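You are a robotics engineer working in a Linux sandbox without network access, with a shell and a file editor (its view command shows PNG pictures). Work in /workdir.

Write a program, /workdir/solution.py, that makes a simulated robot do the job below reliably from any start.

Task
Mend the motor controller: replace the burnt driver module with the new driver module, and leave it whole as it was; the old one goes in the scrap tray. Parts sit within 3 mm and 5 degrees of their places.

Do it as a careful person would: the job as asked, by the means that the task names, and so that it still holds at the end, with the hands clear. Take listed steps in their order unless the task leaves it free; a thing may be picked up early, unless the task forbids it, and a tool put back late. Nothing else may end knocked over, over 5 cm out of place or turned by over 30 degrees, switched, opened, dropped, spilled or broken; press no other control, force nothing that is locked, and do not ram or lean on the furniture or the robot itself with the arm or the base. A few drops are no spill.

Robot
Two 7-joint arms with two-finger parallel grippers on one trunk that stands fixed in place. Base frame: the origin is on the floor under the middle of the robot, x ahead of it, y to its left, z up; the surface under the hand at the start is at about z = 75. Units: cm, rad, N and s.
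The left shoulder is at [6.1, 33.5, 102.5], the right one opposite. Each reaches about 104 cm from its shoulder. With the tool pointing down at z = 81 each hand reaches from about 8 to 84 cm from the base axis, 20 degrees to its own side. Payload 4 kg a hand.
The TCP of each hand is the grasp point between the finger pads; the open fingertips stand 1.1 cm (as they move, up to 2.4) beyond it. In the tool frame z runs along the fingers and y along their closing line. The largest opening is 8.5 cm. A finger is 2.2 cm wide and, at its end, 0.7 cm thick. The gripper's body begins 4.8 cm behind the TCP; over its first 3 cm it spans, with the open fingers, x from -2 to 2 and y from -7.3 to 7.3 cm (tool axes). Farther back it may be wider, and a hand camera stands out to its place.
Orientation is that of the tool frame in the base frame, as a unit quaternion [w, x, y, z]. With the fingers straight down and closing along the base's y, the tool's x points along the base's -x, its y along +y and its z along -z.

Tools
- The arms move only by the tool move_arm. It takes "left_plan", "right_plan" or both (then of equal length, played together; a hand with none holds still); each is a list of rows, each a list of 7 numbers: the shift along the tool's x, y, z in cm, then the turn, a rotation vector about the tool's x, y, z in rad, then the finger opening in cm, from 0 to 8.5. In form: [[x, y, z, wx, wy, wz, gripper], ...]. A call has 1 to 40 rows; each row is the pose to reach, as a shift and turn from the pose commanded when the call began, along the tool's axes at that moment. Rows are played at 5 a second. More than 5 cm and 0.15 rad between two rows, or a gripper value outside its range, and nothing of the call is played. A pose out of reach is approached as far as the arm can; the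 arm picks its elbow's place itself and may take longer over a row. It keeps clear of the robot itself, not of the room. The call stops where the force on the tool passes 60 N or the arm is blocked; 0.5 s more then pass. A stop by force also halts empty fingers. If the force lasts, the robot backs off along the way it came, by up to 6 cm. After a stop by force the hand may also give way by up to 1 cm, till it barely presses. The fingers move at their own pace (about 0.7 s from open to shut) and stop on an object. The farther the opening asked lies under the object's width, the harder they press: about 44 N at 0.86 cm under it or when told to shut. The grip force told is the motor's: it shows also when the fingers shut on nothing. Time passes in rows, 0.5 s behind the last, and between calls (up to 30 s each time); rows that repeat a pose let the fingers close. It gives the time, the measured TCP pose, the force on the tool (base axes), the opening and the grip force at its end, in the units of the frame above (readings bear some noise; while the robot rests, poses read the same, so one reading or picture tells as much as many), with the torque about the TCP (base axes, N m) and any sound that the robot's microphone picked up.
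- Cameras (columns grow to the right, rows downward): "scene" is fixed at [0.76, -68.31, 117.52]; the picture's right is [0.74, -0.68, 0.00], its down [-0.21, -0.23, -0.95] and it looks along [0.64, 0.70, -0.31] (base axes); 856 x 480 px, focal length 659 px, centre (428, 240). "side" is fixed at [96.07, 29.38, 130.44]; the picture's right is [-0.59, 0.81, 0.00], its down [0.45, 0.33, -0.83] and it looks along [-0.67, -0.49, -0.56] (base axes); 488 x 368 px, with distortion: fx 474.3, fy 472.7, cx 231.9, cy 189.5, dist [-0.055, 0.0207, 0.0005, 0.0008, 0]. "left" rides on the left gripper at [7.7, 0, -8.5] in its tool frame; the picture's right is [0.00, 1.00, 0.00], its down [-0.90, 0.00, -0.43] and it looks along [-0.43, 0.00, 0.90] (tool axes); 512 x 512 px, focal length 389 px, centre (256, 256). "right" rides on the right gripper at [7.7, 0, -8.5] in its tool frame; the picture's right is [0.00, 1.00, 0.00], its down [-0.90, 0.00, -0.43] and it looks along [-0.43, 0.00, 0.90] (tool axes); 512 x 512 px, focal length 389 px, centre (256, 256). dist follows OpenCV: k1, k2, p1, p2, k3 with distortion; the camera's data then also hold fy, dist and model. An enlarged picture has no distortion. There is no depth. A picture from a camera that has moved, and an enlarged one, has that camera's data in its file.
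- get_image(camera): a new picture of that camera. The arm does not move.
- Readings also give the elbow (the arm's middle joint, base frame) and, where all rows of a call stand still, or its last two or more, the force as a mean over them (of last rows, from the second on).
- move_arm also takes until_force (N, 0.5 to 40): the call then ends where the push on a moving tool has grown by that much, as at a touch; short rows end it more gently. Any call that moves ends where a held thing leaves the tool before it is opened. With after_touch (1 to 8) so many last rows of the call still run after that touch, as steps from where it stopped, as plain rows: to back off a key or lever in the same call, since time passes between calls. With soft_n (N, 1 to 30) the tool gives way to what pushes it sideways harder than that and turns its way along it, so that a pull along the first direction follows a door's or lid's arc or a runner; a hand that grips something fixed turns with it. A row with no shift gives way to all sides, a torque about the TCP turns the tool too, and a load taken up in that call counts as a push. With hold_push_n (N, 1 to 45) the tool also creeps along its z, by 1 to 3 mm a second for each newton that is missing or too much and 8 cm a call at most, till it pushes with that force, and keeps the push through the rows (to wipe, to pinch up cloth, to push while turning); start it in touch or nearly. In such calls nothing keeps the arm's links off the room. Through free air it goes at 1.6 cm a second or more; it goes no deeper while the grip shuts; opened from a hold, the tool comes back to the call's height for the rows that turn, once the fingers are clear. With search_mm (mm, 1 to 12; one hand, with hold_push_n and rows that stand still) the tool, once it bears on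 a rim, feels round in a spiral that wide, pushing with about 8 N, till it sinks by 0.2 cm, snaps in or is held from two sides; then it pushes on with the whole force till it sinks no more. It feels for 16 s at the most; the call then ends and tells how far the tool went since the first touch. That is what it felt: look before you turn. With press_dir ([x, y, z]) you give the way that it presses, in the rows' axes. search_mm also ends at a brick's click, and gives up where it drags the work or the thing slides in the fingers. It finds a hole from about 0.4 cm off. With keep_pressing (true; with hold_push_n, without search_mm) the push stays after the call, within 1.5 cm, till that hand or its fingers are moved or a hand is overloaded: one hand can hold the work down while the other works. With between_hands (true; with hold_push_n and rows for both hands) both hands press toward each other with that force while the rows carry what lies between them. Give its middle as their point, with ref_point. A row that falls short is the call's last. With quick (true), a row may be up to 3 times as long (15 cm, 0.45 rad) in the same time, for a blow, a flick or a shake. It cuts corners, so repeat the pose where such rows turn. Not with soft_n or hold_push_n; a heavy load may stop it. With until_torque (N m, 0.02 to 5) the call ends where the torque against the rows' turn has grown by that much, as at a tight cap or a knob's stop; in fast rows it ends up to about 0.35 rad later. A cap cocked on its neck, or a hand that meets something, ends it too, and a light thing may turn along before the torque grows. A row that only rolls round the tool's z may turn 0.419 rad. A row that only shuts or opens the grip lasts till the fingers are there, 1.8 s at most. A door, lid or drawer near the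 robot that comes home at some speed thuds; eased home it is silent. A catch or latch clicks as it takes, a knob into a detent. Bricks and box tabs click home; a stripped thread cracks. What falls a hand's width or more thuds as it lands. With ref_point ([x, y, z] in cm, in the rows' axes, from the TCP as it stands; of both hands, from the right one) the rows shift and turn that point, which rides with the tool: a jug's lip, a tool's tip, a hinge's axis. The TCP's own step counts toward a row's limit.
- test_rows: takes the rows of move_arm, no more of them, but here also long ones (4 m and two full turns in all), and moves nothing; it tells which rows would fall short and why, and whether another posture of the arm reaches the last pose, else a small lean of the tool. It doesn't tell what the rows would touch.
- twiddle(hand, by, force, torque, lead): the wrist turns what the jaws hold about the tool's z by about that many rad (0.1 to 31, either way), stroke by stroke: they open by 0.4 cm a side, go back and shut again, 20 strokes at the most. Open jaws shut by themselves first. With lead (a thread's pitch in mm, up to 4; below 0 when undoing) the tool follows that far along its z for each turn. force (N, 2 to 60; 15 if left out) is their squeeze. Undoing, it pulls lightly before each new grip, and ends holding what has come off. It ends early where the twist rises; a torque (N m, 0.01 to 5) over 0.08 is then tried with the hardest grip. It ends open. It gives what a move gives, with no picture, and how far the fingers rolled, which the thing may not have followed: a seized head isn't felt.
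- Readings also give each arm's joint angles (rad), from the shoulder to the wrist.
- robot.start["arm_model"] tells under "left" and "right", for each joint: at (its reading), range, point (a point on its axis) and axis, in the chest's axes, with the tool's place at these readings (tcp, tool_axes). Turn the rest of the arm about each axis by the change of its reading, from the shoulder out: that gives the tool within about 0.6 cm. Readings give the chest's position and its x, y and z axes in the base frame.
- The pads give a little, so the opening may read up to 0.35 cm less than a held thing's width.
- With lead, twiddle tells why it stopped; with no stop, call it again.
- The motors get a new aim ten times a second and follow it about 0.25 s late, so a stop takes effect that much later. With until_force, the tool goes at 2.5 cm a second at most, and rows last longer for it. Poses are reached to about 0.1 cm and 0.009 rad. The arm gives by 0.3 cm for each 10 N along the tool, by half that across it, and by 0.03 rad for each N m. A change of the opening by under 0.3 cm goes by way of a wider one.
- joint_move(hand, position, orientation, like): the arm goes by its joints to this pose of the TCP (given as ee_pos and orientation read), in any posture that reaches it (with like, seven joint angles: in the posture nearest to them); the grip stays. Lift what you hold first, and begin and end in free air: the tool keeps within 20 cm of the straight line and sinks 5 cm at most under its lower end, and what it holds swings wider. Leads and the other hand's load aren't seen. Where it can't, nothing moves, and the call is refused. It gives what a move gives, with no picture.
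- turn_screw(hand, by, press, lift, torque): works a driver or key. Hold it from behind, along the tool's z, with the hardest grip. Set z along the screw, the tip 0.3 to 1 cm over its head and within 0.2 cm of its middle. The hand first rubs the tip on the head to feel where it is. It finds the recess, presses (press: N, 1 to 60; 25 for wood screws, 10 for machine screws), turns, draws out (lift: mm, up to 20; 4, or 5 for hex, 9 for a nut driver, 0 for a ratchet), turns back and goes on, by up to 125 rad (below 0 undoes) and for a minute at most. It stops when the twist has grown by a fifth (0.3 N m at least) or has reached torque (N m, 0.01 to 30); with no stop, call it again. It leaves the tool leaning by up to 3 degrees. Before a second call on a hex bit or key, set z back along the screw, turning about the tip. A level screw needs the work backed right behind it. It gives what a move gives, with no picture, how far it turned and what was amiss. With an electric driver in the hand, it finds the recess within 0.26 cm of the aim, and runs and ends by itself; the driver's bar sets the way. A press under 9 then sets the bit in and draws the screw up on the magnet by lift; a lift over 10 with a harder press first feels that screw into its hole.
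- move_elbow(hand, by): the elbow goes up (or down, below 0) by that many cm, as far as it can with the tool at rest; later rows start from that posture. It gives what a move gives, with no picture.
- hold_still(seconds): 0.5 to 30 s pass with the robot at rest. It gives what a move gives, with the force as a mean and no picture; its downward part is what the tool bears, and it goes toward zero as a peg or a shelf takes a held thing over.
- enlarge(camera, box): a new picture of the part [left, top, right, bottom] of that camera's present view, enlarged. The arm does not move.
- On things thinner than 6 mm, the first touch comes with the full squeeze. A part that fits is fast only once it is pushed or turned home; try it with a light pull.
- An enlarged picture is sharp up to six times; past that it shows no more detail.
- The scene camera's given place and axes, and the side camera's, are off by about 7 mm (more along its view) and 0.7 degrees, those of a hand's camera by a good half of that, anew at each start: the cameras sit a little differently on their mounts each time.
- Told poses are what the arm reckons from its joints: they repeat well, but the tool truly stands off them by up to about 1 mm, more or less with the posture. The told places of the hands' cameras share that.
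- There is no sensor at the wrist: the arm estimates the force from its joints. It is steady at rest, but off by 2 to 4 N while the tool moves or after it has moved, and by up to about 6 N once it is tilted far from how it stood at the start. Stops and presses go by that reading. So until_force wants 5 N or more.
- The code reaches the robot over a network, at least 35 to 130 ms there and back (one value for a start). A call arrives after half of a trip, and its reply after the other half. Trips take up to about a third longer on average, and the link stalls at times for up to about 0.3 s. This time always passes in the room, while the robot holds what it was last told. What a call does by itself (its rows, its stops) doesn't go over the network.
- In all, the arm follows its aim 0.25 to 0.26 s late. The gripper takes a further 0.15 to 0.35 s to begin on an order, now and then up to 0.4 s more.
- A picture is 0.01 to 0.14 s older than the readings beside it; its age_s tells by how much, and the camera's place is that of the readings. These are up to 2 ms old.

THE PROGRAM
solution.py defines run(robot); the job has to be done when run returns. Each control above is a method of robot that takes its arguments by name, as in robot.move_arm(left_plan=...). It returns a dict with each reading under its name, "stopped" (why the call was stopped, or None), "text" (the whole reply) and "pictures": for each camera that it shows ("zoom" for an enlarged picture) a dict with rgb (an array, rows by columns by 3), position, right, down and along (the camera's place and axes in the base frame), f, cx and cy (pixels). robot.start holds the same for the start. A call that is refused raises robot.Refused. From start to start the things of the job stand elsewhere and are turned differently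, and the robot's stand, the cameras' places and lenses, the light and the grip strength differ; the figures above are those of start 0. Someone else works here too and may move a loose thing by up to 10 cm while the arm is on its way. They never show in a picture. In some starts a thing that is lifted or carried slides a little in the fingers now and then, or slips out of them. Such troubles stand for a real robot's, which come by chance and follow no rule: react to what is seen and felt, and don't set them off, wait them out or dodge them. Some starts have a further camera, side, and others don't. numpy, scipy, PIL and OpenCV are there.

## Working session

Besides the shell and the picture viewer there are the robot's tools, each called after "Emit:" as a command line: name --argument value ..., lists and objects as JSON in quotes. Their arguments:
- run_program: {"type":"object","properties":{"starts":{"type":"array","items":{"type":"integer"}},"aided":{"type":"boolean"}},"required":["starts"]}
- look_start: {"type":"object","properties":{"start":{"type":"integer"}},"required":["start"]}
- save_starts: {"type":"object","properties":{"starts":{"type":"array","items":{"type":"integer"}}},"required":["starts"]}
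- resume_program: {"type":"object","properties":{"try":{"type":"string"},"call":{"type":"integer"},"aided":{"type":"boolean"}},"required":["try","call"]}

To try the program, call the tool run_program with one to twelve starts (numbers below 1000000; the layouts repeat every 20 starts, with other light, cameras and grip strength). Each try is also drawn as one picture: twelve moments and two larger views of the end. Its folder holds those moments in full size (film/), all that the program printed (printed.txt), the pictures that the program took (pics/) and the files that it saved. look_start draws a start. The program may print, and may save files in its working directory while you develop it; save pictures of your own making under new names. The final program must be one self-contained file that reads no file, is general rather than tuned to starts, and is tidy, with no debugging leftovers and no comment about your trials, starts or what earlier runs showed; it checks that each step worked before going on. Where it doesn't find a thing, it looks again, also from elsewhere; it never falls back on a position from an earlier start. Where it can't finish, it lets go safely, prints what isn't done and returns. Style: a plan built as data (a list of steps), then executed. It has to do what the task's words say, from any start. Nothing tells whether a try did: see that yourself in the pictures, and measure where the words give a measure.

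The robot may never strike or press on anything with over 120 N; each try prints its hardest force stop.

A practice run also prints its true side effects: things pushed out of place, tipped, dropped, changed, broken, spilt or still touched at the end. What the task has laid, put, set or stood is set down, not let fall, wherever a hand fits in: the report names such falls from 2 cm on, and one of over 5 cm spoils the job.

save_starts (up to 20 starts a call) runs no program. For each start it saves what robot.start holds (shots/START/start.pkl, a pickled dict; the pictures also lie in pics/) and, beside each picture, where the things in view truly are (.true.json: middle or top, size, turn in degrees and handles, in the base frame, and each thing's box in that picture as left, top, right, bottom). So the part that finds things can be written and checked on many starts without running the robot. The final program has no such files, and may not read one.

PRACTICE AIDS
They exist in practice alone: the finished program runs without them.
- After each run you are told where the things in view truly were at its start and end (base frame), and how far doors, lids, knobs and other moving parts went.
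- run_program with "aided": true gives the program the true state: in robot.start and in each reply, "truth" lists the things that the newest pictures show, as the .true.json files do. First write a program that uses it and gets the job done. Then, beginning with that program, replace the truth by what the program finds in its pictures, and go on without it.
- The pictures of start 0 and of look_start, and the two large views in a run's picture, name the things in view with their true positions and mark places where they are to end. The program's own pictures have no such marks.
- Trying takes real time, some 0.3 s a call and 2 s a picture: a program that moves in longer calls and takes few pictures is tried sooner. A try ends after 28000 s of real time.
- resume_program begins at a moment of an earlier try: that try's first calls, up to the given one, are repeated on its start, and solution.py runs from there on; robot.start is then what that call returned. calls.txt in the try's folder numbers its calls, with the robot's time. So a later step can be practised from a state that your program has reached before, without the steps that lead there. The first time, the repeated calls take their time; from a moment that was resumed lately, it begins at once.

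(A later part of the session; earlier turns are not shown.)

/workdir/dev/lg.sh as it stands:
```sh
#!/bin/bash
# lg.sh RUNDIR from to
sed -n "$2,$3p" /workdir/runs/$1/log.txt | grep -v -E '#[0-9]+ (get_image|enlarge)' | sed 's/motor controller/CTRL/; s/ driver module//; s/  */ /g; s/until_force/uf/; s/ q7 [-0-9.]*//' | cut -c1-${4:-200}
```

Emit:
run_program --starts '[207,925,209,213]' --aided true

```text
start 207: the program ran to its end; ended at 251 s after 162 calls; force stops 0; side effects: none; picture: runs/029_start207/film.png
truly, at the start (base frame, cm): heat sink middle [51.5, -11.5, 79.7], turned -90.0 degrees; new driver module middle [69.8, -15.2, 75.9], turned -8.0 degrees; clear guard middle [51.5, -11.5, 79.1], turned -90.0 degrees; burnt driver module middle [51.5, -11.5, 77.8], turned -90.0 degrees; scrap top [46.8, 3.5, 75.4], turned -83.0 degrees; scrap tray middle [46.8, 3.5, 76.0], turned -83.0 degrees; motor controller middle [51.5, -11.5, 77.5], turned -90.0 degrees; module pad middle [52.0, -25.0, 75.3], turned -90.0 degrees; magnifying glass middle [72.0, 10.0, 75.9], turned -160.0 degrees; debug plug middle [66.0, 37.0, 76.2], turned -90.0 degrees
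truly, at the end (base frame, cm): heat sink middle [51.3, -11.5, 79.7], turned -90.0 degrees; new driver module middle [51.4, -11.5, 77.8], turned -90.0 degrees; clear guard middle [51.4, -11.6, 79.1], turned -90.0 degrees; burnt driver module middle [46.8, 3.7, 76.3], turned -91.0 degrees; scrap top [46.8, 3.6, 75.4], turned -83.0 degrees; module pad middle [52.0, -25.0, 75.3], turned -90.0 degrees; debug plug middle [66.0, 37.0, 76.2], turned -90.0 degrees; solder wire dispenser middle [63.5, -52.8, 75.8], turned 2.0 degrees; motor controller middle [51.4, -11.6, 77.5], turned -90.0 degrees; probe holder middle [68.0, 49.0, 76.9], turned -90.0 degrees; knurled nut middle [72.0, 37.0, 75.7], turned -90.0 degrees

start 925: the program ran to its end; ended at 258 s after 158 calls; force stops 0; side effects: none; picture: runs/029_start925/film.png
truly, at the start (base frame, cm): heat sink middle [51.5, -1.5, 79.7], turned -90.0 degrees; new driver module middle [40.6, -9.8, 75.9], turned -106.0 degrees; clear guard middle [51.5, -1.5, 79.1], turned -90.0 degrees; burnt driver module middle [51.5, -1.5, 77.8], turned -90.0 degrees; scrap top [46.3, 14.3, 75.4], turned -115.0 degrees; scrap tray middle [46.3, 14.3, 76.0], turned -115.0 degrees; module pad middle [52.0, -15.0, 75.3], turned -90.0 degrees; magnifying glass middle [72.0, 20.0, 75.9], turned -160.0 degrees; motor controller middle [51.5, -1.5, 77.5], turned -90.0 degrees; solder wire dispenser middle [63.5, -42.8, 75.8], turned 2.0 degrees; controller board middle [72.0, -30.0, 75.8], turned -83.0 degrees; debug plug middle [66.0, 47.0, 76.2], turned -90.0 degrees; black needle probe middle [65.9, 53.6, 78.3], turned -90.0 degrees; cross screwdriver middle [74.0, -11.5, 76.5], turned -175.0 degrees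; sensor board middle [72.0, -43.0, 75.6], turned -96.0 degrees; green needle probe middle [70.1, 53.6, 78.3], turned -90.0 degrees
truly, at the end (base frame, cm): heat sink middle [51.6, -1.5, 79.7], turned -90.0 degrees; new driver module middle [51.5, -1.5, 77.8], turned -90.0 degrees; clear guard middle [51.5, -1.5, 79.1], turned -90.0 degrees; burnt driver module middle [46.3, 14.3, 76.3], turned -89.0 degrees; scrap top [46.3, 14.3, 75.4], turned -115.0 degrees; solder wire dispenser middle [63.5, -42.8, 75.8], turned 2.0 degrees; scrap tray middle [46.3, 14.3, 76.0], turned -115.0 degrees; black needle probe middle [65.9, 53.6, 78.3], turned -90.0 degrees; debug plug middle [66.0, 47.0, 76.2], turned -90.0 degrees; module pad middle [52.0, -15.0, 75.3], turned -90.0 degrees; green needle probe middle [70.1, 53.6, 78.3], turned -90.0 degrees

start 209: the program ran to its end; ended at 332 s after 204 calls; force stops 0; side effects: none; picture: runs/029_start209/film.png
truly, at the start (base frame, cm): heat sink middle [61.5, -1.5, 79.7], turned -90.0 degrees; new driver module middle [59.6, -16.7, 76.2], turned 75.0 degrees; clear guard middle [61.5, -1.5, 79.1], turned -90.0 degrees; burnt driver module middle [61.5, -1.5, 77.8], turned -90.0 degrees; scrap top [58.3, 17.7, 75.4], turned -70.0 degrees; scrap tray middle [58.3, 17.7, 76.0], turned -70.0 degrees; module pad middle [63.3, -16.7, 75.3], turned -83.0 degrees; motor controller middle [61.5, -1.5, 77.5], turned -90.0 degrees; magnifying glass middle [82.0, 20.0, 75.9], turned -160.0 degrees; controller board middle [82.0, -30.0, 75.8], turned -83.0 degrees; cross screwdriver middle [84.0, -11.5, 76.5], turned -175.0 degrees; solder wire dispenser middle [73.5, -42.8, 75.8], turned 2.0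 degrees; debug plug middle [76.0, 47.0, 76.2], turned -90.0 degrees
truly, at the end (base frame, cm): heat sink middle [61.4, -1.5, 79.7], turned -90.0 degrees; new driver module middle [61.4, -1.4, 77.8], turned -90.0 degrees; clear guard middle [61.4, -1.5, 79.1], turned -90.0 degrees; burnt driver module middle [58.3, 17.4, 76.3], turned -91.0 degrees; scrap top [58.3, 17.7, 75.4], turned -70.0 degrees; scrap tray middle [58.3, 17.7, 76.0], turned -70.0 degrees

start 213: the program ran to its end; ended at 281 s after 180 calls; force stops 0; side effects: none; picture: runs/029_start213/film.png
truly, at the start (base frame, cm): heat sink middle [46.5, 8.5, 79.7], turned -90.0 degrees; new driver module middle [32.9, 0.2, 75.9], turned -108.0 degrees; clear guard middle [46.5, 8.5, 79.1], turned -90.0 degrees; burnt driver module middle [46.5, 8.5, 77.8], turned -90.0 degrees; scrap top [44.5, 26.7, 75.4], turned -91.0 degrees; module pad middle [47.0, -5.0, 75.3], turned -90.0 degrees; motor controller middle [46.5, 8.5, 77.5], turned -90.0 degrees; scrap tray middle [44.5, 26.7, 76.0], turned -91.0 degrees; magnifying glass middle [67.0, 30.0, 75.9], turned -160.0 degrees; debug plug middle [61.0, 57.0, 76.2], turned -90.0 degrees; cross screwdriver middle [69.0, -1.5, 76.5], turned -175.0 degrees; black needle probe middle [60.9, 63.6, 78.3], turned -90.0 degrees; knurled nut middle [67.0, 57.0, 75.7], turned -90.0 degrees; controller board middle [67.0, -20.0, 75.8], turned -83.0 degrees; green needle probe middle [65.1, 63.6, 78.3], turned -90.0 degrees; yellow needle probe middle [60.9, 67.2, 78.3], turned -90.0 degrees
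truly, at the end (base frame, cm): heat sink middle [46.5, 8.5, 79.7], turned -90.0 degrees; new driver module middle [46.4, 8.5, 77.8], turned -90.0 degrees; clear guard middle [46.4, 8.5, 79.1], turned -90.0 degrees; burnt driver module middle [44.4, 26.5, 76.3], turned -90.0 degrees; scrap top [44.5, 26.7, 75.4], turned -91.0 degrees; scrap tray middle [44.5, 26.7, 76.0], turned -91.0 degrees; solder wire dispenser middle [58.5, -32.8, 75.8], turned 2.0 degrees; debug plug middle [61.0, 57.0, 76.2], turned -90.0 degrees; magnifying glass middle [67.0, 30.0, 75.9], turned -160.0 degrees; black needle probe middle [60.9, 63.6, 78.3], turned -90.0 degrees; sensor board middle [67.0, -33.0, 75.6], turned -96.0 degrees; motor controller middle [46.4, 8.5, 77.5], turned -90.0 degrees; yellow needle probe middle [60.9, 67.2, 78.3], turned -90.0 degrees; green needle probe middle [65.1, 63.6, 78.3], turned -90.0 degrees; knurled nut middle [67.0, 57.0, 75.7], turned -90.0 degrees
truly, parts that move: extractor rotor turns from 0 (shut) to 360 (open) degrees: 0 at the start, 0 to 0 on the way, 0 at the end
```

```bash
cd /workdir && head -4 runs/029_start207/log.txt | cut -c1-150; head -3 runs/029_start925/log.txt | cut -c1-150; n=$(grep -n "ADVANCE new" runs/029_start209/log.txt | head -1 | cut -d: -f1); dev/lg.sh 029_start209 $n $((n+50)) 170 | grep -v -E '^ #[0-9]+ (test|[lr] [0-9]+ .* 8.5 \])' | head -34
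```

```text
   #1 l 10 [ 6.96 30.53 -1.42 -0.    0.   -1.1   8.5 ]  -> [38.07, 40.05, 105.0] F [-3.0, 0.0, 0.4] gap 8.52 q7 2.241 t 2.8 
   #2 joint_move 
CALIBRATE
   #3 r 14 [27.27 32.66 -3.03  0.07  0.17 -0.79  8.5 ]  -> [55.21, -0.13, 108.01] F [-0.1, -0.8, 0.5] gap 8.52 q7 2.094 t 15.2 
   #1 joint_move 
CALIBRATE
   #2 r 9 [-6.17 25.07 -2.47 -0.03  0.18  0.3   8.5 ]  -> [54.19, -0.41, 108.03] F [-0.8, 1.6, -0.2] gap 8.51 q7 2.04 t 12.3 
ADVANCE new onto its seat
 fit_flat new ['v100', 'v101'] score 0.52 [59.34 -16.80 75.02 y74.6 t0.1] moved 0.49 0.018 err [-0.26 -0.1 -0.28] y-0.4 (t34)
 fit_tumbled new ['v100', 'v101', 'v103', 'v104'] score 0.92 [60.05 -16.92 75.43 y74.6 t33.1] moved 0.67 0.578 err [-0.03 -0.09 -0.02] y-0.4 (t34)
 stands_out 1.00
 stands_out 1.00
 stands_out 1.00
 stands_out 1.00
CHOOSE_GRASP new onto its seat
 grasp left 4.0 False regrasps 0.0 leans 18 -15
 #106 l 12 [-0.68 -1.12 -0.01 0.11 0.14 -1.39 5.6 ] -> [57.97, -15.67, 87.08] F [0.4, 0.2, -0.9] gap 5.59 t 168.5 
 #107 l 12 [ 0.89 -0.79 0.13 0.3 0.14 -1.24 5.6 ] -> [58.79, -16.57, 87.12] F [-0.6, 0.2, 0.0] gap 5.59 t 171.5 
 #108 l 23 [-2.68 -0.03 8.35 -0. 0. -0. 5.6 ] {'uf': 7.345788700081448} -> [58.78, -16.54, 78.27] F [0.7, 0.3, -0.2] gap 5.59 t 176.7 
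 fit in follow new score 0.95 moved 0.07 0.017
 #110 l 2 [ 0.05 -0.02 -0.06 0.01 0.02 0. 5.6 ] {'uf': 7.374309318673094} -> [58.76, -16.56, 78.4] F [-0.4, 0.8, 0.6] gap 5.59 t 177.7 
 #111 l 2 [-0.03 -0.04 0.07 0.01 0. 0.01 5.6 ] {'uf': 7.374309318673094} -> [58.86, -16.53, 78.27] F [-0.5, 1.6, 1.3] gap 5.59 t 178.7 
 #112 l 2 [-0.07 0.01 -0.08 -0. 0. -0.01 5.6 ] {'uf': 7.374309318673094} -> [58.72, -16.52, 78.3] F [-0.8, 1.6, 0.7] gap 5.59 t 179.7 
 #113 l 3 [0. 0. 0. 0. 0. 0. 3.] -> [58.73, -16.51, 78.28] F [-0.7, 0.9, 0.5] gap 4.01 t 181.4 
 #114 l 7 [ 0.39 -0.01 -1.14 0. -0. -0. 3. ] {'uf': 30} -> [58.74, -16.47, 79.54] F [-0.1, 0.7, 1.3] gap 4.01 t 183.4 
 * new [59.6, -16.7, 77.4] 75.0 34
 #115 l 5 [ 2.09 -0.02 -6.04 -0. -0. 0. 3. ] -> [58.73, -16.55, 85.95] F [0.1, 1.4, 1.3] gap 4.01 t 184.9 
 * new [59.6, -16.8, 83.8] 75.0 34
 fit_held new v116 score 0.90 [60.04 -16.90 83.07 y74.6 t33.9] moved 0.09 0.002 err [-0.04 0.03 0.02] y-0.4 (t34)
PUT_ON_BENCH
 #118 l 12 [-10.98 -10.5 -3.71 0.02 -0.56 -0.76 3. ] -> [50.39, -3.26, 85.93] F [0.6, -0.7, -2.4] gap 4.01 t 188.7 
 * new [50.0, -3.5, 83.7] 118.0 0
 fit_held new v119 score 0.92 [49.93 -3.47 82.79 y117.6 t0.2] moved 0.01 0.001 err [-0.07 0.03 -0.01] y-0.4 (t0)
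 #120 l 17 [ 1.64 0.06 6.08 -0. -0. 0. 3. ] {'uf': 7.241335084351219} -> [50.43, -3.31, 79.59] F [-0.4, -0.6, -0.9] gap 4.01 t 193.0 
 * new [50.1, -3.5, 77.3] 118.0 0
 fit_held new v121 score 0.95 [50.00 -3.54 76.44 y117.9 t0.2] moved 0.02 0.005 err [-0.1 -0.04 0.04] y-0.1 (t0)
 #122 l 26 [ 0.76 0. 2.85 -0. -0. 0. 3. ] {'uf': 7.2359146965600285} -> [50.46, -3.32, 78.14] F [0.2, -0.6, -0.8] gap 4.01 t 197.6 stopped in row 18 (left hand): the forc
 * new [50.1, -3.5, 75.9] 118.0 0
 #123 l 3 [0. 0. 0. 0. 0. 0. 5.61] -> [50.46, -3.32, 78.14] F [0.0, -0.8, -1.6] gap 5.59 t 199.1 
 #124 l 6 [-2.26 -0.01 -8.56 -0. -0. -0. 5.61] -> [50.44, -3.28, 87.01] F [1.5, 0.2, -0.9] gap 5.59 t 200.9 
 #125 l 3 [0. 0. 0. 0. 0. 0. 8.5] -> [50.44, -3.28, 87.0] F [1.4, -0.4, -1.2] gap 8.47 t 202.4 
```

```bash
cd /workdir && awk 'length>120' src/*.py | wc -l && cat dev/build.sh && dev/build.sh final && wc -l solution.py && python3 -m pyflakes solution.py 2>&1 | head; grep -n "print(" solution.py; grep -n "open(\|truth\|spy" solution.py
```

```text
0
#!/bin/sh
# build.sh [final | extra dev files]
cd /workdir
if [ "$1" = final ]; then cat src/*.py > solution.py; else cat src/*.py dev/spy.py "$@" > solution.py; fi
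python -m py_compile solution.py && wc -l solution.py
1470 solution.py
1470 solution.py
python3.13: No module named pyflakes
1418:                print(f"Trying again: {trouble}.")
1465:            print(f"Done: the {part.name} {goal}.")
1467:        print(f"Giving up: {trouble}.")
1469:            print(f"Not done: the {part.name} {goal}.")
```

```bash
cd /workdir && cat src/00_head.py src/10_geometry.py src/20_shapes.py src/25_things.py
```

```text
"""Replaces the burnt driver module of a motor controller.

The guard and the heat sink come off, the burnt module goes into the scrap tray, the new
one into the socket, and the heat sink and the guard go back on. Things are found by
fitting their shapes to the edges in the hand cameras' pictures. Lengths are in cm.
"""
import math
from contextlib import suppress
from copy import copy
from dataclasses import dataclass, replace
from functools import cached_property
from itertools import product

import cv2
import numpy as np
from numpy.linalg import inv, norm
from scipy.spatial.transform import Rotation

# The work place
WORK_AREA = (52.0, 0.0, 75.0)   # about the middle of the bench in front of the robot
BOARD = 1.9                     # the controller's board, above the bench
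TRAY_FLOOR = 0.4
FIN_LENGTH = 4.2
OVERVIEW, HOVER = 33.0, 12.0    # heights of the TCP for looking
LIFT = 6.7                      # about how far a part is lifted
HEADROOM = 0.5                  # under a carried part that has slid down

# The robot
WIDE_OPEN = 8.5
PAD_LENGTH = 2.8                # as much of a finger as is laid against a part
FINGER_PLAY = 1.6               # opening beyond a part's width
SQUEEZE = 1.0                   # opening under a part's width
SLIDE = 2.1                     # how far a part may slide in the fingers
WRIST_TO_TCP = 31.0
FOLDED, REACH = 28.0, 72.0      # least and most from the shoulder to the wrist
EASY_WRIST = 2.3                # rad; the last joint's stops are at about 3
ASKEW = 0.2                     # rad; a part that turns so far in the fingers is gripped anew
TOUCH = 7.0                     # N
BRISK, STEADY, SLOW, CREEP = 3.5, 2.0, 0.4, 0.12    # cm for each row

# Fitting: how far off an edge is sought, round by round
FAR = (0.9, 0.6, 0.4, 0.25, 0.15, 0.1)
NEAR = (0.35, 0.2, 0.12, 0.1)
FAINT_EDGE = 0.025

# Fitting: how far a pose may shift along and turn about its own axes
FREE = (1, 1, 1, 0.3, 0.3, 0.3)
LEVEL = (1, 1, 1, 0.003, 0.003, 0.2)
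FLAT = (1, 1, 0.02, 0.003, 0.003, 0.2)
GRIPPED = (0.3, 0.1, 0.01, 0.002, 0.002, 0.02)
SLIDING = (0.5, 0.1, 0.5, 0.002, 0.2, 0.02)

ROUNDS = 10                     # of looking and acting, for each step of the plan


# --------------------------------------------------------------------------
# Geometry: poses are 4 x 4 matrices, lengths are cm
# --------------------------------------------------------------------------

def pose(position=(0, 0, 0), turn=(0, 0, 0)):
    out = np.eye(4)
    out[:3, :3] = cv2.Rodrigues(np.array(turn, float))[0]
    out[:3, 3] = position
    return out


def turn_of(frame):
    return Rotation.from_matrix(frame[:3, :3]).as_rotvec()


def yaw_of(frame):
    return math.atan2(frame[1, 0], frame[0, 0])


def tilt_of(frame):
    return math.acos(np.clip(frame[2, 2], -1, 1))


def upright(x, y, z, yaw=0.0):
    return pose((x, y, z), (0, 0, yaw))


def levelled(frame):
    return upright(*frame[:3, 3], yaw_of(frame))


def raised(frame, by):
    return pose((0, 0, by)) @ frame


def at_height(frame, z):
    return raised(frame, z - frame[2, 3])


def apply(frame, points):
    return np.asarray(points, float) @ frame[:3, :3].T + frame[:3, 3]


def apart(a, b):
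    """Distance and angle between two poses."""
    return norm(a[:3, 3] - b[:3, 3]), norm(turn_of(inv(a) @ b))


def swing_between(a, b):
    """How far one pose is turned from another about the vertical."""
    *_, z, w = Rotation.from_matrix(b[:3, :3] @ a[:3, :3].T).as_quat()
    return 2 * math.atan2(z, w)


def wrap(angle, period=2 * math.pi):
    return (angle + period / 2) % period - period / 2


def lattice(*axes):
    return np.stack(np.meshgrid(*axes, indexing="ij"), -1).reshape(-1, len(axes)).astype(float)


def span(half, step):
    count = int(round(half / step))
    return np.arange(-count, count + 1) * step


HALF_TURN = upright(0, 0, 0, math.pi)
CUBE_TURNS = [pose(turn=turn).round() for turn in Rotation.create_group("O").as_rotvec()]
ON_EACH_FACE = [pose(turn=np.multiply(turn, math.pi / 2)).round()
                for turn in ((0, 0, 0), (1, 0, 0), (-1, 0, 0), (0, 1, 0), (0, -1, 0), (2, 0, 0))]


# --------------------------------------------------------------------------
# Shapes of the things, as edges that show in a picture
# --------------------------------------------------------------------------

def line(start, end, step, bright=(0, 0, 0)):
    """Edge samples: point, half of the stretch it stands for, way to the brighter side."""
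    start, end = np.array(start, float), np.array(end, float)
    count = max(int(round(norm(end - start) / step)), 1)
    run = (end - start) / (count + 0.5)
    return [np.r_[start + (k + 0.75) * run, run / 2, bright] for k in range(count)]


def oblong(half_x, half_y, z, step, x=0.0, y=0.0, bright=0):
    """Level outline; bright is 1 if it is brighter outside, -1 if inside."""
    ring = np.array([(1, 1), (-1, 1), (-1, -1), (1, -1), (1, 1)])
    ends = [(x + a * half_x, y + b * half_y, z) for a, b in ring]
    return [row for k in range(4)
            for row in line(ends[k], ends[k + 1], step, np.r_[ring[k] + ring[k + 1], 0] * bright)]


def block(half_x, half_y, bottom, top, step, x=0.0, y=0.0):
    rows = oblong(half_x, half_y, bottom, step, x, y) + oblong(half_x, half_y, top, step, x, y)
    for a, b in lattice((x - half_x, x + half_x), (y - half_y, y + half_y)):
        rows += line((a, b, bottom), (a, b, top), step)
    return rows


def disc(x, y, z, radius, count, bright=-1):
    rows = []
    for angle in np.arange(count) * 2 * math.pi / count:
        c, s = math.cos(angle), math.sin(angle)
        rows.append([x + radius * c, y + radius * s, z,
                     -0.2 * radius * s, 0.2 * radius * c, 0, bright * c, bright * s, 0])
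    return rows


def solid(half_x, half_y, bottom, top, x=0.0, y=0.0):
    return (x - half_x, y - half_y, bottom), (x + half_x, y + half_y, top)


class Shape:
    """Edge samples, and the opaque boxes that can hide them."""

    def __init__(self, edges, solids=(), lift=0.0):
        points, self.runs, self.bright = np.split(np.array(edges, float), 3, axis=1)
        self.points = points + (0, 0, lift)
        self.solids = np.reshape(solids, (-1, 2, 3)) + (0, 0, lift)

    def shows(self, view, frame):
        return ~view.hidden(apply(frame, self.points), frame, self.solids)


class Panes(Shape):
    """Clear slabs: they hide nothing, and only the outline of each one shows."""

    def __init__(self, slabs, step):
        self.slabs = np.array(slabs)
        edges, faces = [], []
        for low, high in self.slabs:
            middle, half = (low + high) / 2, (high - low) / 2
            for row in block(*half[:2], low[2], high[2], step, *middle[:2]):
                if norm(row[3:6]) > step / 4:
                    edges.append(row)
                    faces.append(np.trunc(1.001 * (row[:3] - middle) / half))
        super().__init__(edges)
        self.faces = np.array(faces)

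    def shows(self, view, frame):
        to_eye = apply(inv(frame), view.pose[:3, 3]) - self.points
        return (to_eye * self.faces > 0).sum(1) == 1


def controller_shape():
    """Board, rim, green terminal, corner dots and capacitors; heights are from the board."""
    edges = oblong(7.13, 4.62, 0, 0.6) + oblong(4.78, 3.07, 0, 0.6, bright=1)
    edges += oblong(0.53, 2.4, 1.21, 0.6, x=6.065)
    solids = [solid(7.5, 5, -1.9, -0.2), solid(4.75, 3.05, 0, 0.28), solid(0.53, 2.4, 0, 1.18, x=6.065)]
    solids += [solid(1.75, 1.15, 0, 0.45)] + [solid(0.25, 0.25, 0, 3.1, x) for x in (-3, 3)]
    for x, y in lattice((-6.71, 6.71), (-4.21, 4.21)):
        edges += disc(x, y, 0, 0.26, 12)
    for y in (-2.0, 0, 2.0):
        edges += disc(-6.115, y, 1.7, 0.505, 16)
        solids.append(solid(0.65, 0.65, 0, 1.65, -6.115, y))
    for y in 0.762 * (np.arange(6) - 2.5):
        edges += disc(6.065, y, 1.21, 0.19, 6, bright=0)
    return Shape(edges, solids, lift=BOARD)


def sink_shape():
    edges = []
    for side in (-1, 1):
        edges += disc(3.005 * side, 0, 0.48, 0.375, 12, bright=0)
        edges += line((-2, 1.6 * side, 2.08), (2, 1.6 * side, 2.08), 0.3)
        for z in (0, 0.48):
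            edges += line((3.6 * side, -1.5, z), (3.6 * side, 1.5, z), 0.2)
        for end in (-1, 1):
            edges += line((2.1 * end, 1.6 * side, 0.5), (2.1 * end, 1.6 * side, 2), 0.3)
            for z in (0, 0.48):
                edges += line((2.1 * end, 1.6 * side, z), (3.5 * end, 1.6 * side, z), 0.25)
        for y in span(1.515, 0.505):
            edges += line((2.1 * side, y - 0.06, 2.08), (2.1 * side, y + 0.06, 2.08), 0.06)
        for y in span(1.01, 0.505) + 0.084 * side:
            edges += line((-2, y, 2.08), (2, y, 2.08), 1.3)
    return Shape(edges, [solid(3.59, 1.59, 0.01, 0.47), solid(2.09, 1.59, 0.01, 2.07)])


def module_shape():
    """A grey body over a black plug."""
    edges = block(1.985, 1.487, 0.63, 1.78, 0.2) + oblong(1.5, 0.9, 0.6, 0.3, bright=1)
    return Shape(edges, [solid(1.98, 1.48, 0.63, 1.78), solid(1.5, 0.9, 0, 0.6)])


def guard_shape():
    """A lid on four walls."""
    slabs = [solid(4.5, 2.8, 4.25, 4.5)]
    for side in (-1, 1):
        slabs += [solid(4.5, 0.125, 0, 4.5, y=2.675 * side), solid(0.125, 2.8, 0, 4.5, x=4.375 * side)]
    return Panes(slabs, 0.6)


def tray_shape():
    """The straight stretches of its rim, and its walls."""
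    edges, walls = [], []
    for side in (-1, 1):
        edges += line((-3.6, 4.22 * side, 1.9), (3.6, 4.22 * side, 1.9), 0.4)
        edges += line((4.97 * side, -2.9, 1.9), (4.97 * side, 2.9, 1.9), 0.4)
        walls += [solid(4.9, 0.15, 0, 1.85, y=4.05 * side), solid(0.15, 4.15, 0, 1.85, x=4.8 * side)]
    return Shape(edges, walls)


def fingers_shape():
    """Outline of the wide open fingertips, in the tool's frame."""
    edges = []
    for side in (-1, 1):
        y = side * WIDE_OPEN / 2
        edges += line((-1.046, y, -2.3), (-1.046, y, 0.4), 0.2, (-1, 0, 0))
        edges += line((-0.6, y, 1.0), (0.6, y, 1.0), 0.15, (0, 0, 1))
        edges += line((1.046, y + 0.1 * side, 0.78), (1.046, y + 0.6 * side, 0.78), 0.05, (1, 0, 1))
    return Shape(edges)


# --------------------------------------------------------------------------
# The things and the plan
# --------------------------------------------------------------------------

@dataclass(frozen=True, eq=False)
class Thing:
    """Its origin is under its middle, with x along its length."""
    name: str
    shape: Shape
    size: tuple
    tint: tuple             # ranges of redness, yellowness and lightness, against the bench
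    face: float             # height at which that tint shows
    sure: float             # share of its edges that a picture has to bear out
    leeway: float = 0.0     # how much less will do in pictures from two sides
    bite: float = 0.0       # height down to which the fingertips reach
    seat: float = 0.0       # height of its seat in the controller
    guide: float = 0.0      # depth of the rim, socket or posts that lead it there
    push: float = 0.0       # force that takes it home, N
    snaps: bool = False

    @property
    def is_part(self):
        return self.seat > 0

    @property
    def radius(self):
        return math.hypot(*self.size[:2]) / 2

    @property
    def middle(self):
        return np.array([0, 0, self.size[2] / 2])

    @property
    def corners(self):
        return lattice((-0.5, 0.5), (-0.5, 0.5), (0, 1)) * self.size

    @property
    def core(self):
        """Points so deep in it that no other thing can be there."""
        if len(self.shape.solids):
            return np.concatenate([lattice(*zip(low + 0.45, high - 0.45)) for low, high in self.shape.solids])
        x, y, z = self.corners[-1] - 0.5
        return np.r_[lattice(span(x, 0.4), span(y, 0.4), [z]), lattice((-x, x), (-y, y), [0.5])]

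    def lying(self, turn):
        """Its pose when it is turned so and lies on a point at the origin."""
        frame = turn @ pose(-self.middle)
        return raised(frame, -apply(frame, self.corners)[:, 2].min())


WOOD = ((-0.09, 0.16), (-0.1, 0.3), (-0.6, 0.5))
BLUE = ((-1.2, -0.03), (-2, -0.38), (-1.8, 0.1))
RED = ((0.4, 3), (-1, 0.2), (-2, 0.1))
GOLD = ((-0.1, 0.5), (0.38, 3), (-2.2, 0.3))
GREY = ((-0.32, 0.03), (-0.36, -0.09), (-0.7, 0.8))
CLEAR = ((-0.3, 0.05), (-0.35, -0.015), (-0.8, -0.02))

CONTROLLER = Thing("motor controller", controller_shape(), (15, 10, 5), BLUE, face=BOARD, sure=0.62)
TRAY = Thing("scrap tray", tray_shape(), (10, 8.5, 2), RED, face=1.6, sure=0.5)
GUARD = Thing("clear guard", guard_shape(), (9, 5.6, 4.5), CLEAR, face=4, sure=0.58, leeway=0.13,
              bite=1.7, seat=BOARD, guide=0.4, push=14, snaps=True)
SINK = Thing("heat sink", sink_shape(), (7.2, 3.2, 2.1), GOLD, face=1, sure=0.68, leeway=0.05,
             bite=0.7, seat=BOARD + 1.8, guide=1.3, push=8)
NEW = Thing("new driver module", module_shape(), (4, 3, 1.8), GREY, face=1.4, sure=0.72,
            bite=0.7, seat=BOARD, guide=0.6, push=20, snaps=True)
BURNT = replace(NEW, name="burnt driver module")

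BENCH, SCRAP, SEAT = "aside on the bench", "into the scrap tray", "onto its seat"

PLAN = [
    (GUARD, BENCH),
    (SINK, BENCH),
    (BURNT, SCRAP),
    (NEW, SEAT),
    (SINK, SEAT),
    (GUARD, SEAT),
]
```

```bash
cd /workdir && cat src/50_arm.py src/60_bench.py
```

```text
# --------------------------------------------------------------------------
# One arm, with its gripper and camera
# --------------------------------------------------------------------------

class Trouble(Exception):
    """Something did not work this time."""


def pointing_down(position, yaw, lean=0.0):
    """A tool pose; at yaw 0 the camera is on the robot's side, and lean lowers it."""
    return upright(*position, yaw) @ pose(turn=(0, math.pi - lean, 0))


def steadied(tool):
    """A tool pose without its lean, if that is a large one."""
    if tool[2, 2] < -0.9:
        return tool
    return pointing_down(tool[:3, 3], swing_between(pointing_down((0, 0, 0), 0), tool))


def glide(start, target, swing, step, turn):
    """Poses on the straight way to a target, at most a step and a turn apart; the last comes twice."""
    shift = target[:3, 3] - start[:3, 3]
    tilt = turn_of(inv(start) @ upright(0, 0, 0, -swing) @ target)
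    count = math.ceil(max(norm(shift) / step, (abs(swing) + norm(tilt)) / turn, 1))
    return [upright(*(start[:3, 3] + share * shift), share * swing) @ pose(-start[:3, 3])
            @ start @ pose(turn=share * tilt) for share in np.r_[1:count + 1, count] / count]


class Arm:
    def __init__(self, robot, name):
        self.robot, self.name = robot, name
        model = robot.start["arm_model"][name]
        self.shoulder = np.add(robot.start["chest position"], model["point"][1])
        self.side = np.sign(self.shoulder[1])
        self.aside = pointing_down(self.shoulder + (32, 6.5 * self.side, 2.5), 1.1 * self.side)
        self.wrist_sense = -np.sign(np.dot(model["axis"][6], model["tool_axes"][2]))
        self.mount, self.calibrated = np.eye(4), False
        self.opening, self.shut = WIDE_OPEN, False
        self.view = self.wrist = self.wrist_pose = self.stopped = None
        self.sounds = []
        self.note(robot.start)
        self.lens = inv(self.pose) @ camera_pose(robot.start["pictures"][name])

    def note(self, reply):
        w, x, y, z = reply[f"{self.name}_orientation"]
        self.pose = pose(reply[f"{self.name}_ee_pos"], Rotation.from_quat([x, y, z, w]).as_rotvec())
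        self.gap, self.joints = reply[f"{self.name}_finger_gap"], reply[f"{self.name}_joint angles"]
        if self.wrist is None or steadied(self.pose) is self.pose:
            self.wrist, self.wrist_pose = self.joints[6], self.pose
        self.sounds += [text for text in reply["text"].splitlines() if "heard" in text]

    def heard(self, sound):
        return any(sound in text for text in self.sounds)

    def stretch(self, tool):
        """Distance from the shoulder to the wrist at a tool pose."""
        return norm(apply(tool, (0, 0, -WRIST_TO_TCP)) - self.shoulder)

    def wrist_at(self, tool):
        """About how the last joint would stand at a tool pose."""
        was, then = (math.atan2(*(frame[:3, 3] - self.shoulder)[1::-1]) for frame in (self.wrist_pose, tool))
        return wrap(self.wrist + self.wrist_sense * (swing_between(self.wrist_pose, tool) - then + was))

    def strain(self, tool):
        """How near the arm comes to its limits at a tool pose and above it."""
        stretches = [self.stretch(tool), self.stretch(raised(tool, LIFT))]
        wrist = abs(self.wrist_at(tool))
        spare = min(REACH - max(stretches), min(stretches) - FOLDED)
        return 0.15 * max(9 - spare, 0) + 3 * max(-spare, 0) + 0.1 * wrist + 3 * max(wrist - EASY_WRIST, 0)

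    def viewpoint(self, position, yaw, lean=0.0):
        """A pose to look from, turned toward the arm's own side by as much of the yaw as is easy."""
        wrist = self.wrist_at(pointing_down(position, yaw * self.side, lean))
        ease = self.wrist_sense * (np.clip(wrist, -EASY_WRIST, EASY_WRIST) - wrist)
        return pointing_down(position, yaw * self.side + ease, lean)

    def within_reach(self, tool):
        """The pose, shifted toward the shoulder or away from it as far as need be."""
        outward = (apply(tool, (0, 0, -WRIST_TO_TCP)) - self.shoulder) * (1, 1, 0)
        for shift in sorted(span(40, 0.3), key=abs):
            shifted = pose(shift * outward / norm(outward)) @ tool
            if FOLDED < self.stretch(shifted) < REACH:
                return shifted
        return tool

    def route(self, target, floor):
        """Legs that rise to at least the floor's height and cross over, with little lean, to above a target."""
        start, end = (at_height(tool, max(tool[2, 3], floor)) for tool in (self.pose, target))
        stops = [self.pose, start] + [self.within_reach(tool) for tool in (steadied(start), steadied(end), end)]
        swing = self.wrist_sense * (self.wrist_at(stops[3]) - self.wrist_at(stops[2]))
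        swing += wrap(swing_between(stops[2], stops[3]) - swing)
        return [leg for leg in zip(stops, stops[1:], (0, 0, swing, 0))
                if np.greater(apart(*leg[:2]), (0.3, 0.03)).any()]

    def plan(self, frames):
        """Rows for poses given from the present one; a turn goes on past a half turn without a jump."""
        rows, turn = [], np.zeros(3)
        for frame in frames:
            short = turn_of(frame)
            long = short * (1 - 2 * math.pi / (norm(short) + 1e-9))
            turn = long if norm(long - turn) < norm(short - turn) and norm(turn) > 2 else short
            rows.append(np.r_[frame[:3, 3], turn, self.opening].tolist())
        return {f"{self.name}_plan": rows}

    def reaches(self, target, floor):
        """Asks the robot whether the arm can follow the route and then go down to the target."""
        path = [frame for leg in self.route(target, floor) for frame in glide(*leg, 8, 0.5)[:-1]]
        return "fall short" not in self.robot.test_rows(**self.plan(inv(self.pose) @ (path + [target])))["text"]

    def play(self, frames, **limits):
        """Goes through poses given from the present one; tells whether the call was stopped."""
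        reply = self.robot.move_arm(**self.plan(frames), **limits)
        self.note(reply)
        self.stopped = reply["stopped"]
        return bool(self.stopped)

    def go(self, target, step, swing=0.0, **limits):
        """Goes straight to a pose, swinging so far about the vertical; tells whether it got there."""
        start = self.pose
        path = glide(start, target, swing, step, 0.13)
        for leg in np.array_split(path, math.ceil(len(path) / (20 if abs(swing) > 1 else 40))):
            if self.play(inv(start) @ leg, **limits):
                return False
            start = leg[-1]
        distance, angle = apart(self.pose, target)
        return distance < 0.7 and angle < 0.06

    def feel_to(self, target, step):
        """Goes to a pose unless it touches something; the force reads less truly when the hand leans."""
        return self.go(target, step, until_force=TOUCH * float(2 + target[2, 2]))

    def settle(self, target):
        """Works off the last millimetres to a pose."""
        for _ in range(3):
            distance, angle = apart(self.pose, target)
            if (distance < 0.06 and angle < 0.006) or not self.feel_to(target, 0.3):
                return

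    def travel(self, target, floor, step):
        for _, stop, swing in self.route(target, floor):
            if not self.go(stop, step, swing):
                raise Trouble((self.stopped or f"the {self.name} hand fell short").split(";")[0])

    def unwind(self):
        """Changes to the mirrored posture if the shoulder or the wrist is turned round toward its stops."""
        wound = [first for first in (0, 4) if abs(self.joints[first]) > math.pi / 2]
        if not wound:
            return
        like = np.array(self.joints)
        for first in wound:
            like[first:first + 3] = wrap(like[first:first + 3] * (1, -1, 1) + (math.pi, 0, math.pi))
        for tool in (self.aside, self.pose):
            with suppress(self.robot.Refused):
                orientation = np.roll(Rotation.from_matrix(tool[:3, :3]).as_quat(), 1)
                self.note(self.robot.joint_move(hand=self.name, position=tool[:3, 3].tolist(),
                                                orientation=orientation.tolist(), like=like.clip(-3, 3).tolist()))
                return

    def grip(self, opening, shut=False):
        self.opening, self.shut = min(opening, WIDE_OPEN), shut
        self.play([np.eye(4)] * 3)

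    def look(self):
        picture = self.robot.get_image(camera=self.name)["pictures"][self.name]
        self.pose = camera_pose(picture) @ inv(self.lens)
        self.view = View(picture, self.mount, self.pose, self.gap)
        return self.view

    def look_closely(self, point, radius):
        """The whole picture and, if the point shows in it, an enlargement around that."""
        view = self.look()
        middle, half = view.project(point), radius * view.scale(point)
        box = np.clip([middle - half, middle + half], 0, view.rgb.shape[1::-1]).astype(int)
        if (box[1] - box[0]).min() < half or half > 0.4 * len(view.rgb):
            return [view]
        picture = self.robot.enlarge(camera=self.name, box=box.ravel().tolist())["pictures"]["zoom"]
        return [view, View(picture, self.mount, self.pose, self.gap)]


def camera_mount(views, guess):
    """How the camera sits off its told place, from views of the controller and of the open fingers."""
    sightings = [(view, *fit_flat(CONTROLLER, [view], guess)) for view in views]
    sightings = [(view, levelled(frame)) for view, frame, score in sightings if score > 0.45]
    if len(sightings) < 3:
        raise Trouble("the motor controller doesn't show where it was")

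    def as_told(view, values):
        return view.pose @ inv(pose(values[:3], values[3:6])) @ inv(view.pose)

    def controller(view, values):
        return as_told(view, values) @ sightings[0][1] @ upright(*values[6:])

    def misses(values):
        return np.ravel([view.project(apply(controller(view, values), CONTROLLER.corners))
                         - view.project(apply(frame, CONTROLLER.corners)) for view, frame in sightings])

    spread = np.array([0.6, 0.6, 0.8, 0.012, 0.012, 0.012, 3, 3, 1, 0.1])
    rough = solve(misses, 1.0, 10.0, np.zeros(len(spread)), spread)
    edges = []
    for view, _ in sightings:
        bare = copy(view)
        bare.fingers = ()
        edges += [(CONTROLLER.shape, view, lambda more, view=view: controller(view, rough + more), ()),
                  (fingers_shape(), bare, lambda more, view=view: as_told(view, rough + more) @ view.tool, ())]
    more, score = fit_model(edges, spread, FAR[2:] + NEAR[1:])
    if score < CONTROLLER.sure:
        raise Trouble("the views of the motor controller don't agree")
    values = rough + more
    return pose(values[:3], values[3:6]), sightings[0][1] @ upright(*values[6:])


# --------------------------------------------------------------------------
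# What is known of the bench, and ways to take hold of a part
# --------------------------------------------------------------------------

class Bench:
    def __init__(self):
        self.level = WORK_AREA[2]
        self.places = {}
        self.seated = {BURNT, SINK, GUARD}
        self.overviews = []
        self.bad_spots = []

    def note(self, thing, frame):
        self.places[thing] = frame
        if thing is CONTROLLER:
            self.places.update({part: self.seat_of(part) for part in self.seated})

    def seat_of(self, part):
        return raised(self.places[CONTROLLER], part.seat)

    def top(self, part):
        """Height of the highest known thing other than the part."""
        return max((apply(frame, thing.corners)[:, 2].max()
                    for thing, frame in self.places.items() if thing is not part), default=self.level)

    def screens(self, thing):
        """The other shapes, which may hide some of a thing."""
        return [(other.shape, frame) for other, frame in self.places.items() if other is not thing]

    def in_the_way(self, points, part):
        """Whether any of the points lies in a known thing other than the part."""
        for thing, frame in self.places.items():
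            boxes = thing.shape.solids if len(thing.shape.solids) else [thing.corners[[0, -1]]]
            local = apply(inv(frame), points)
            if thing is not part and any(((local > low) & (local < high)).all(1).any() for low, high in boxes):
                return True
        return False

    def crowding(self, points, part):
        """How badly a hand would be placed: in a known thing, or far back among the tools."""
        beyond = points[:, 0].max() - self.places[CONTROLLER][0, 3]
        return 6 * self.in_the_way(points, part) + 0.2 * max(beyond - 24, 0)

    def ways_to_lie(self, part, frame):
        """The poses that look like this one and leave the part neither in the bench nor in another thing."""
        ways = [frame, frame @ pose(2 * part.middle, (math.pi, 0, 0))] if part is GUARD else [frame]
        cores = [apply(raised(way, 0.2), part.core) for way in ways]
        return [way for way, core in zip(ways, cores)
                if core[:, 2].min() > self.level and not self.in_the_way(core, part)]

    def free_spot(self, part, arm):
        """A point of the bench near the part: with bare wood around, well within reach and far from the edge."""
        cell = 0.5
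        across = span(32, cell)
        cells = lattice(across, across, [0]) + (*self.places[CONTROLLER][:2, 3], self.level)
        taken = np.ones(len(cells), bool)
        for view in self.overviews:
            taken = np.where(view.sees(cells), ~view.tinted(cells, WOOD), taken)
        for thing, frame in self.places.items():
            if thing is not part:
                taken |= (abs(apply(inv(levelled(frame)), cells)) < np.divide(thing.size, 2))[:, :2].all(1)
        for spot in self.bad_spots:
            taken |= norm(cells - spot, axis=1) < 4
        _, blots = cv2.connectedComponents(np.pad(np.uint8(taken).reshape(len(across), -1), 1, constant_values=1))
        bare = (blots == 0) | (np.bincount(blots.ravel())[blots] < 4)
        room = cell * cv2.distanceTransform(np.uint8(bare), cv2.DIST_L2, 5)[1:-1, 1:-1].ravel() - part.radius
        way = norm(cells - self.places[part][:3, 3], axis=1)
        strain = np.maximum(abs(norm((cells - arm.shoulder)[:, :2], axis=1) - 47) - 13, 0)
        toward_edge = np.maximum(WORK_AREA[0] - 4 - cells[:, 0], 0)
        roominess = np.minimum(room, 4) + 2 * np.minimum(room, 2)
        best = np.argmax(roominess - 0.07 * way - 0.25 * strain - 0.15 * toward_edge)
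        if room[best] < 0.5:
            raise Trouble("no free spot shows on the bench")
        return cells[best]


@dataclass
class Grasp:
    tool: np.ndarray    # in the part's frame
    width: float
    rest: np.ndarray    # how the part can be set down from it, on a point at the origin
    regrasps: int       # how many more it then takes to stand it upright
    square: bool        # from straight above and across, as the controller leaves room for

    def hand_at(self, frame):
        """Points that fill the opened hand when the part is at a pose."""
        return apply(frame @ self.tool, hand_points(self.width))


def hand_points(width):
    """Points in the fingers, the gripper's body and the camera, with the fingers opened for a width."""
    finger = lattice(span(1.2, 0.4), np.arange(0.2, 5, 0.4), np.arange(0, 6.1, 0.4))
    finger = finger[finger[:, 1] < FINGER_PLAY / 2 + np.interp(finger[:, 2], (0, 2, 4, 6), (1.1, 1.5, 2.2, 4))]
    finger = finger * (1, 1, -1) + (0, width / 2, fingertip(width))
    return np.r_[finger, finger * (1, -1, 1),
                 lattice((-2.2, 2.2), span(7.5, 1.5), (-4.8, -6.5)),
                 lattice((-5, 5), span(6, 1.5), np.arange(-20, -7, 1.5)),
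                 lattice((6, 8, 10), (-2, 0, 2), [-6.5])]


def leans_too_far(tool):
    """Whether the hand or its camera would come too near the bench."""
    return not (-0.53 < tool[2, 0] < 0.89 and abs(tool[2, 1]) < 0.72 and tool[2, 2] < -0.45)


def lifted_clear(tool, width, lying, height):
    """A grasp, shifted up till the fingertips stay above a height when the part lies so."""
    half = (width + FINGER_PLAY) / 2 + 0.7
    tips = apply(lying @ tool, lattice((-1.1, 1.1), (-half, half), [fingertip(width)]))
    return inv(lying) @ raised(lying @ tool, max(height - tips[:, 2].min(), 0))


def grasps_of(part, frame):
    """All ways to take a part as it lies and to set it down on one of its faces."""
    ground = apply(frame, part.corners)[:, 2].min()
    for turn, lean in product(CUBE_TURNS, np.arange(-2, 4) * math.pi / 12):
        tool = pose(part.middle) @ turn @ pose(turn=(0, lean, 0))
        width = abs(tool[:3, 1]) @ part.size
        if part is SINK and tool[0, 1] and tool[2, 2] < -0.4:
            width = FIN_LENGTH
        if width > WIDE_OPEN or leans_too_far(frame @ tool):
            continue
        entry = 1 / max(2 * abs(tool[:3, 2]) / part.size)
        tool = tool @ pose((0, 0, min(part.middle[2] - part.bite, PAD_LENGTH - entry) - fingertip(width)))
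        for face in ON_EACH_FACE:
            rest = part.lying(face)
            topples = part is SINK and face[2, 0]
            if not topples and not leans_too_far(rest @ tool):
                on_side = face[2, 1] and part.size[0] > WIDE_OPEN
                regrasps = 2 if on_side else 1 - face[2, 2]
                clear = lifted_clear(lifted_clear(tool, width, rest, 0.68), width, frame, ground + 0.4)
                yield Grasp(clear, width, rest, regrasps, square=bool(tool[1, 1] and tool[2, 2] < -0.99))
```

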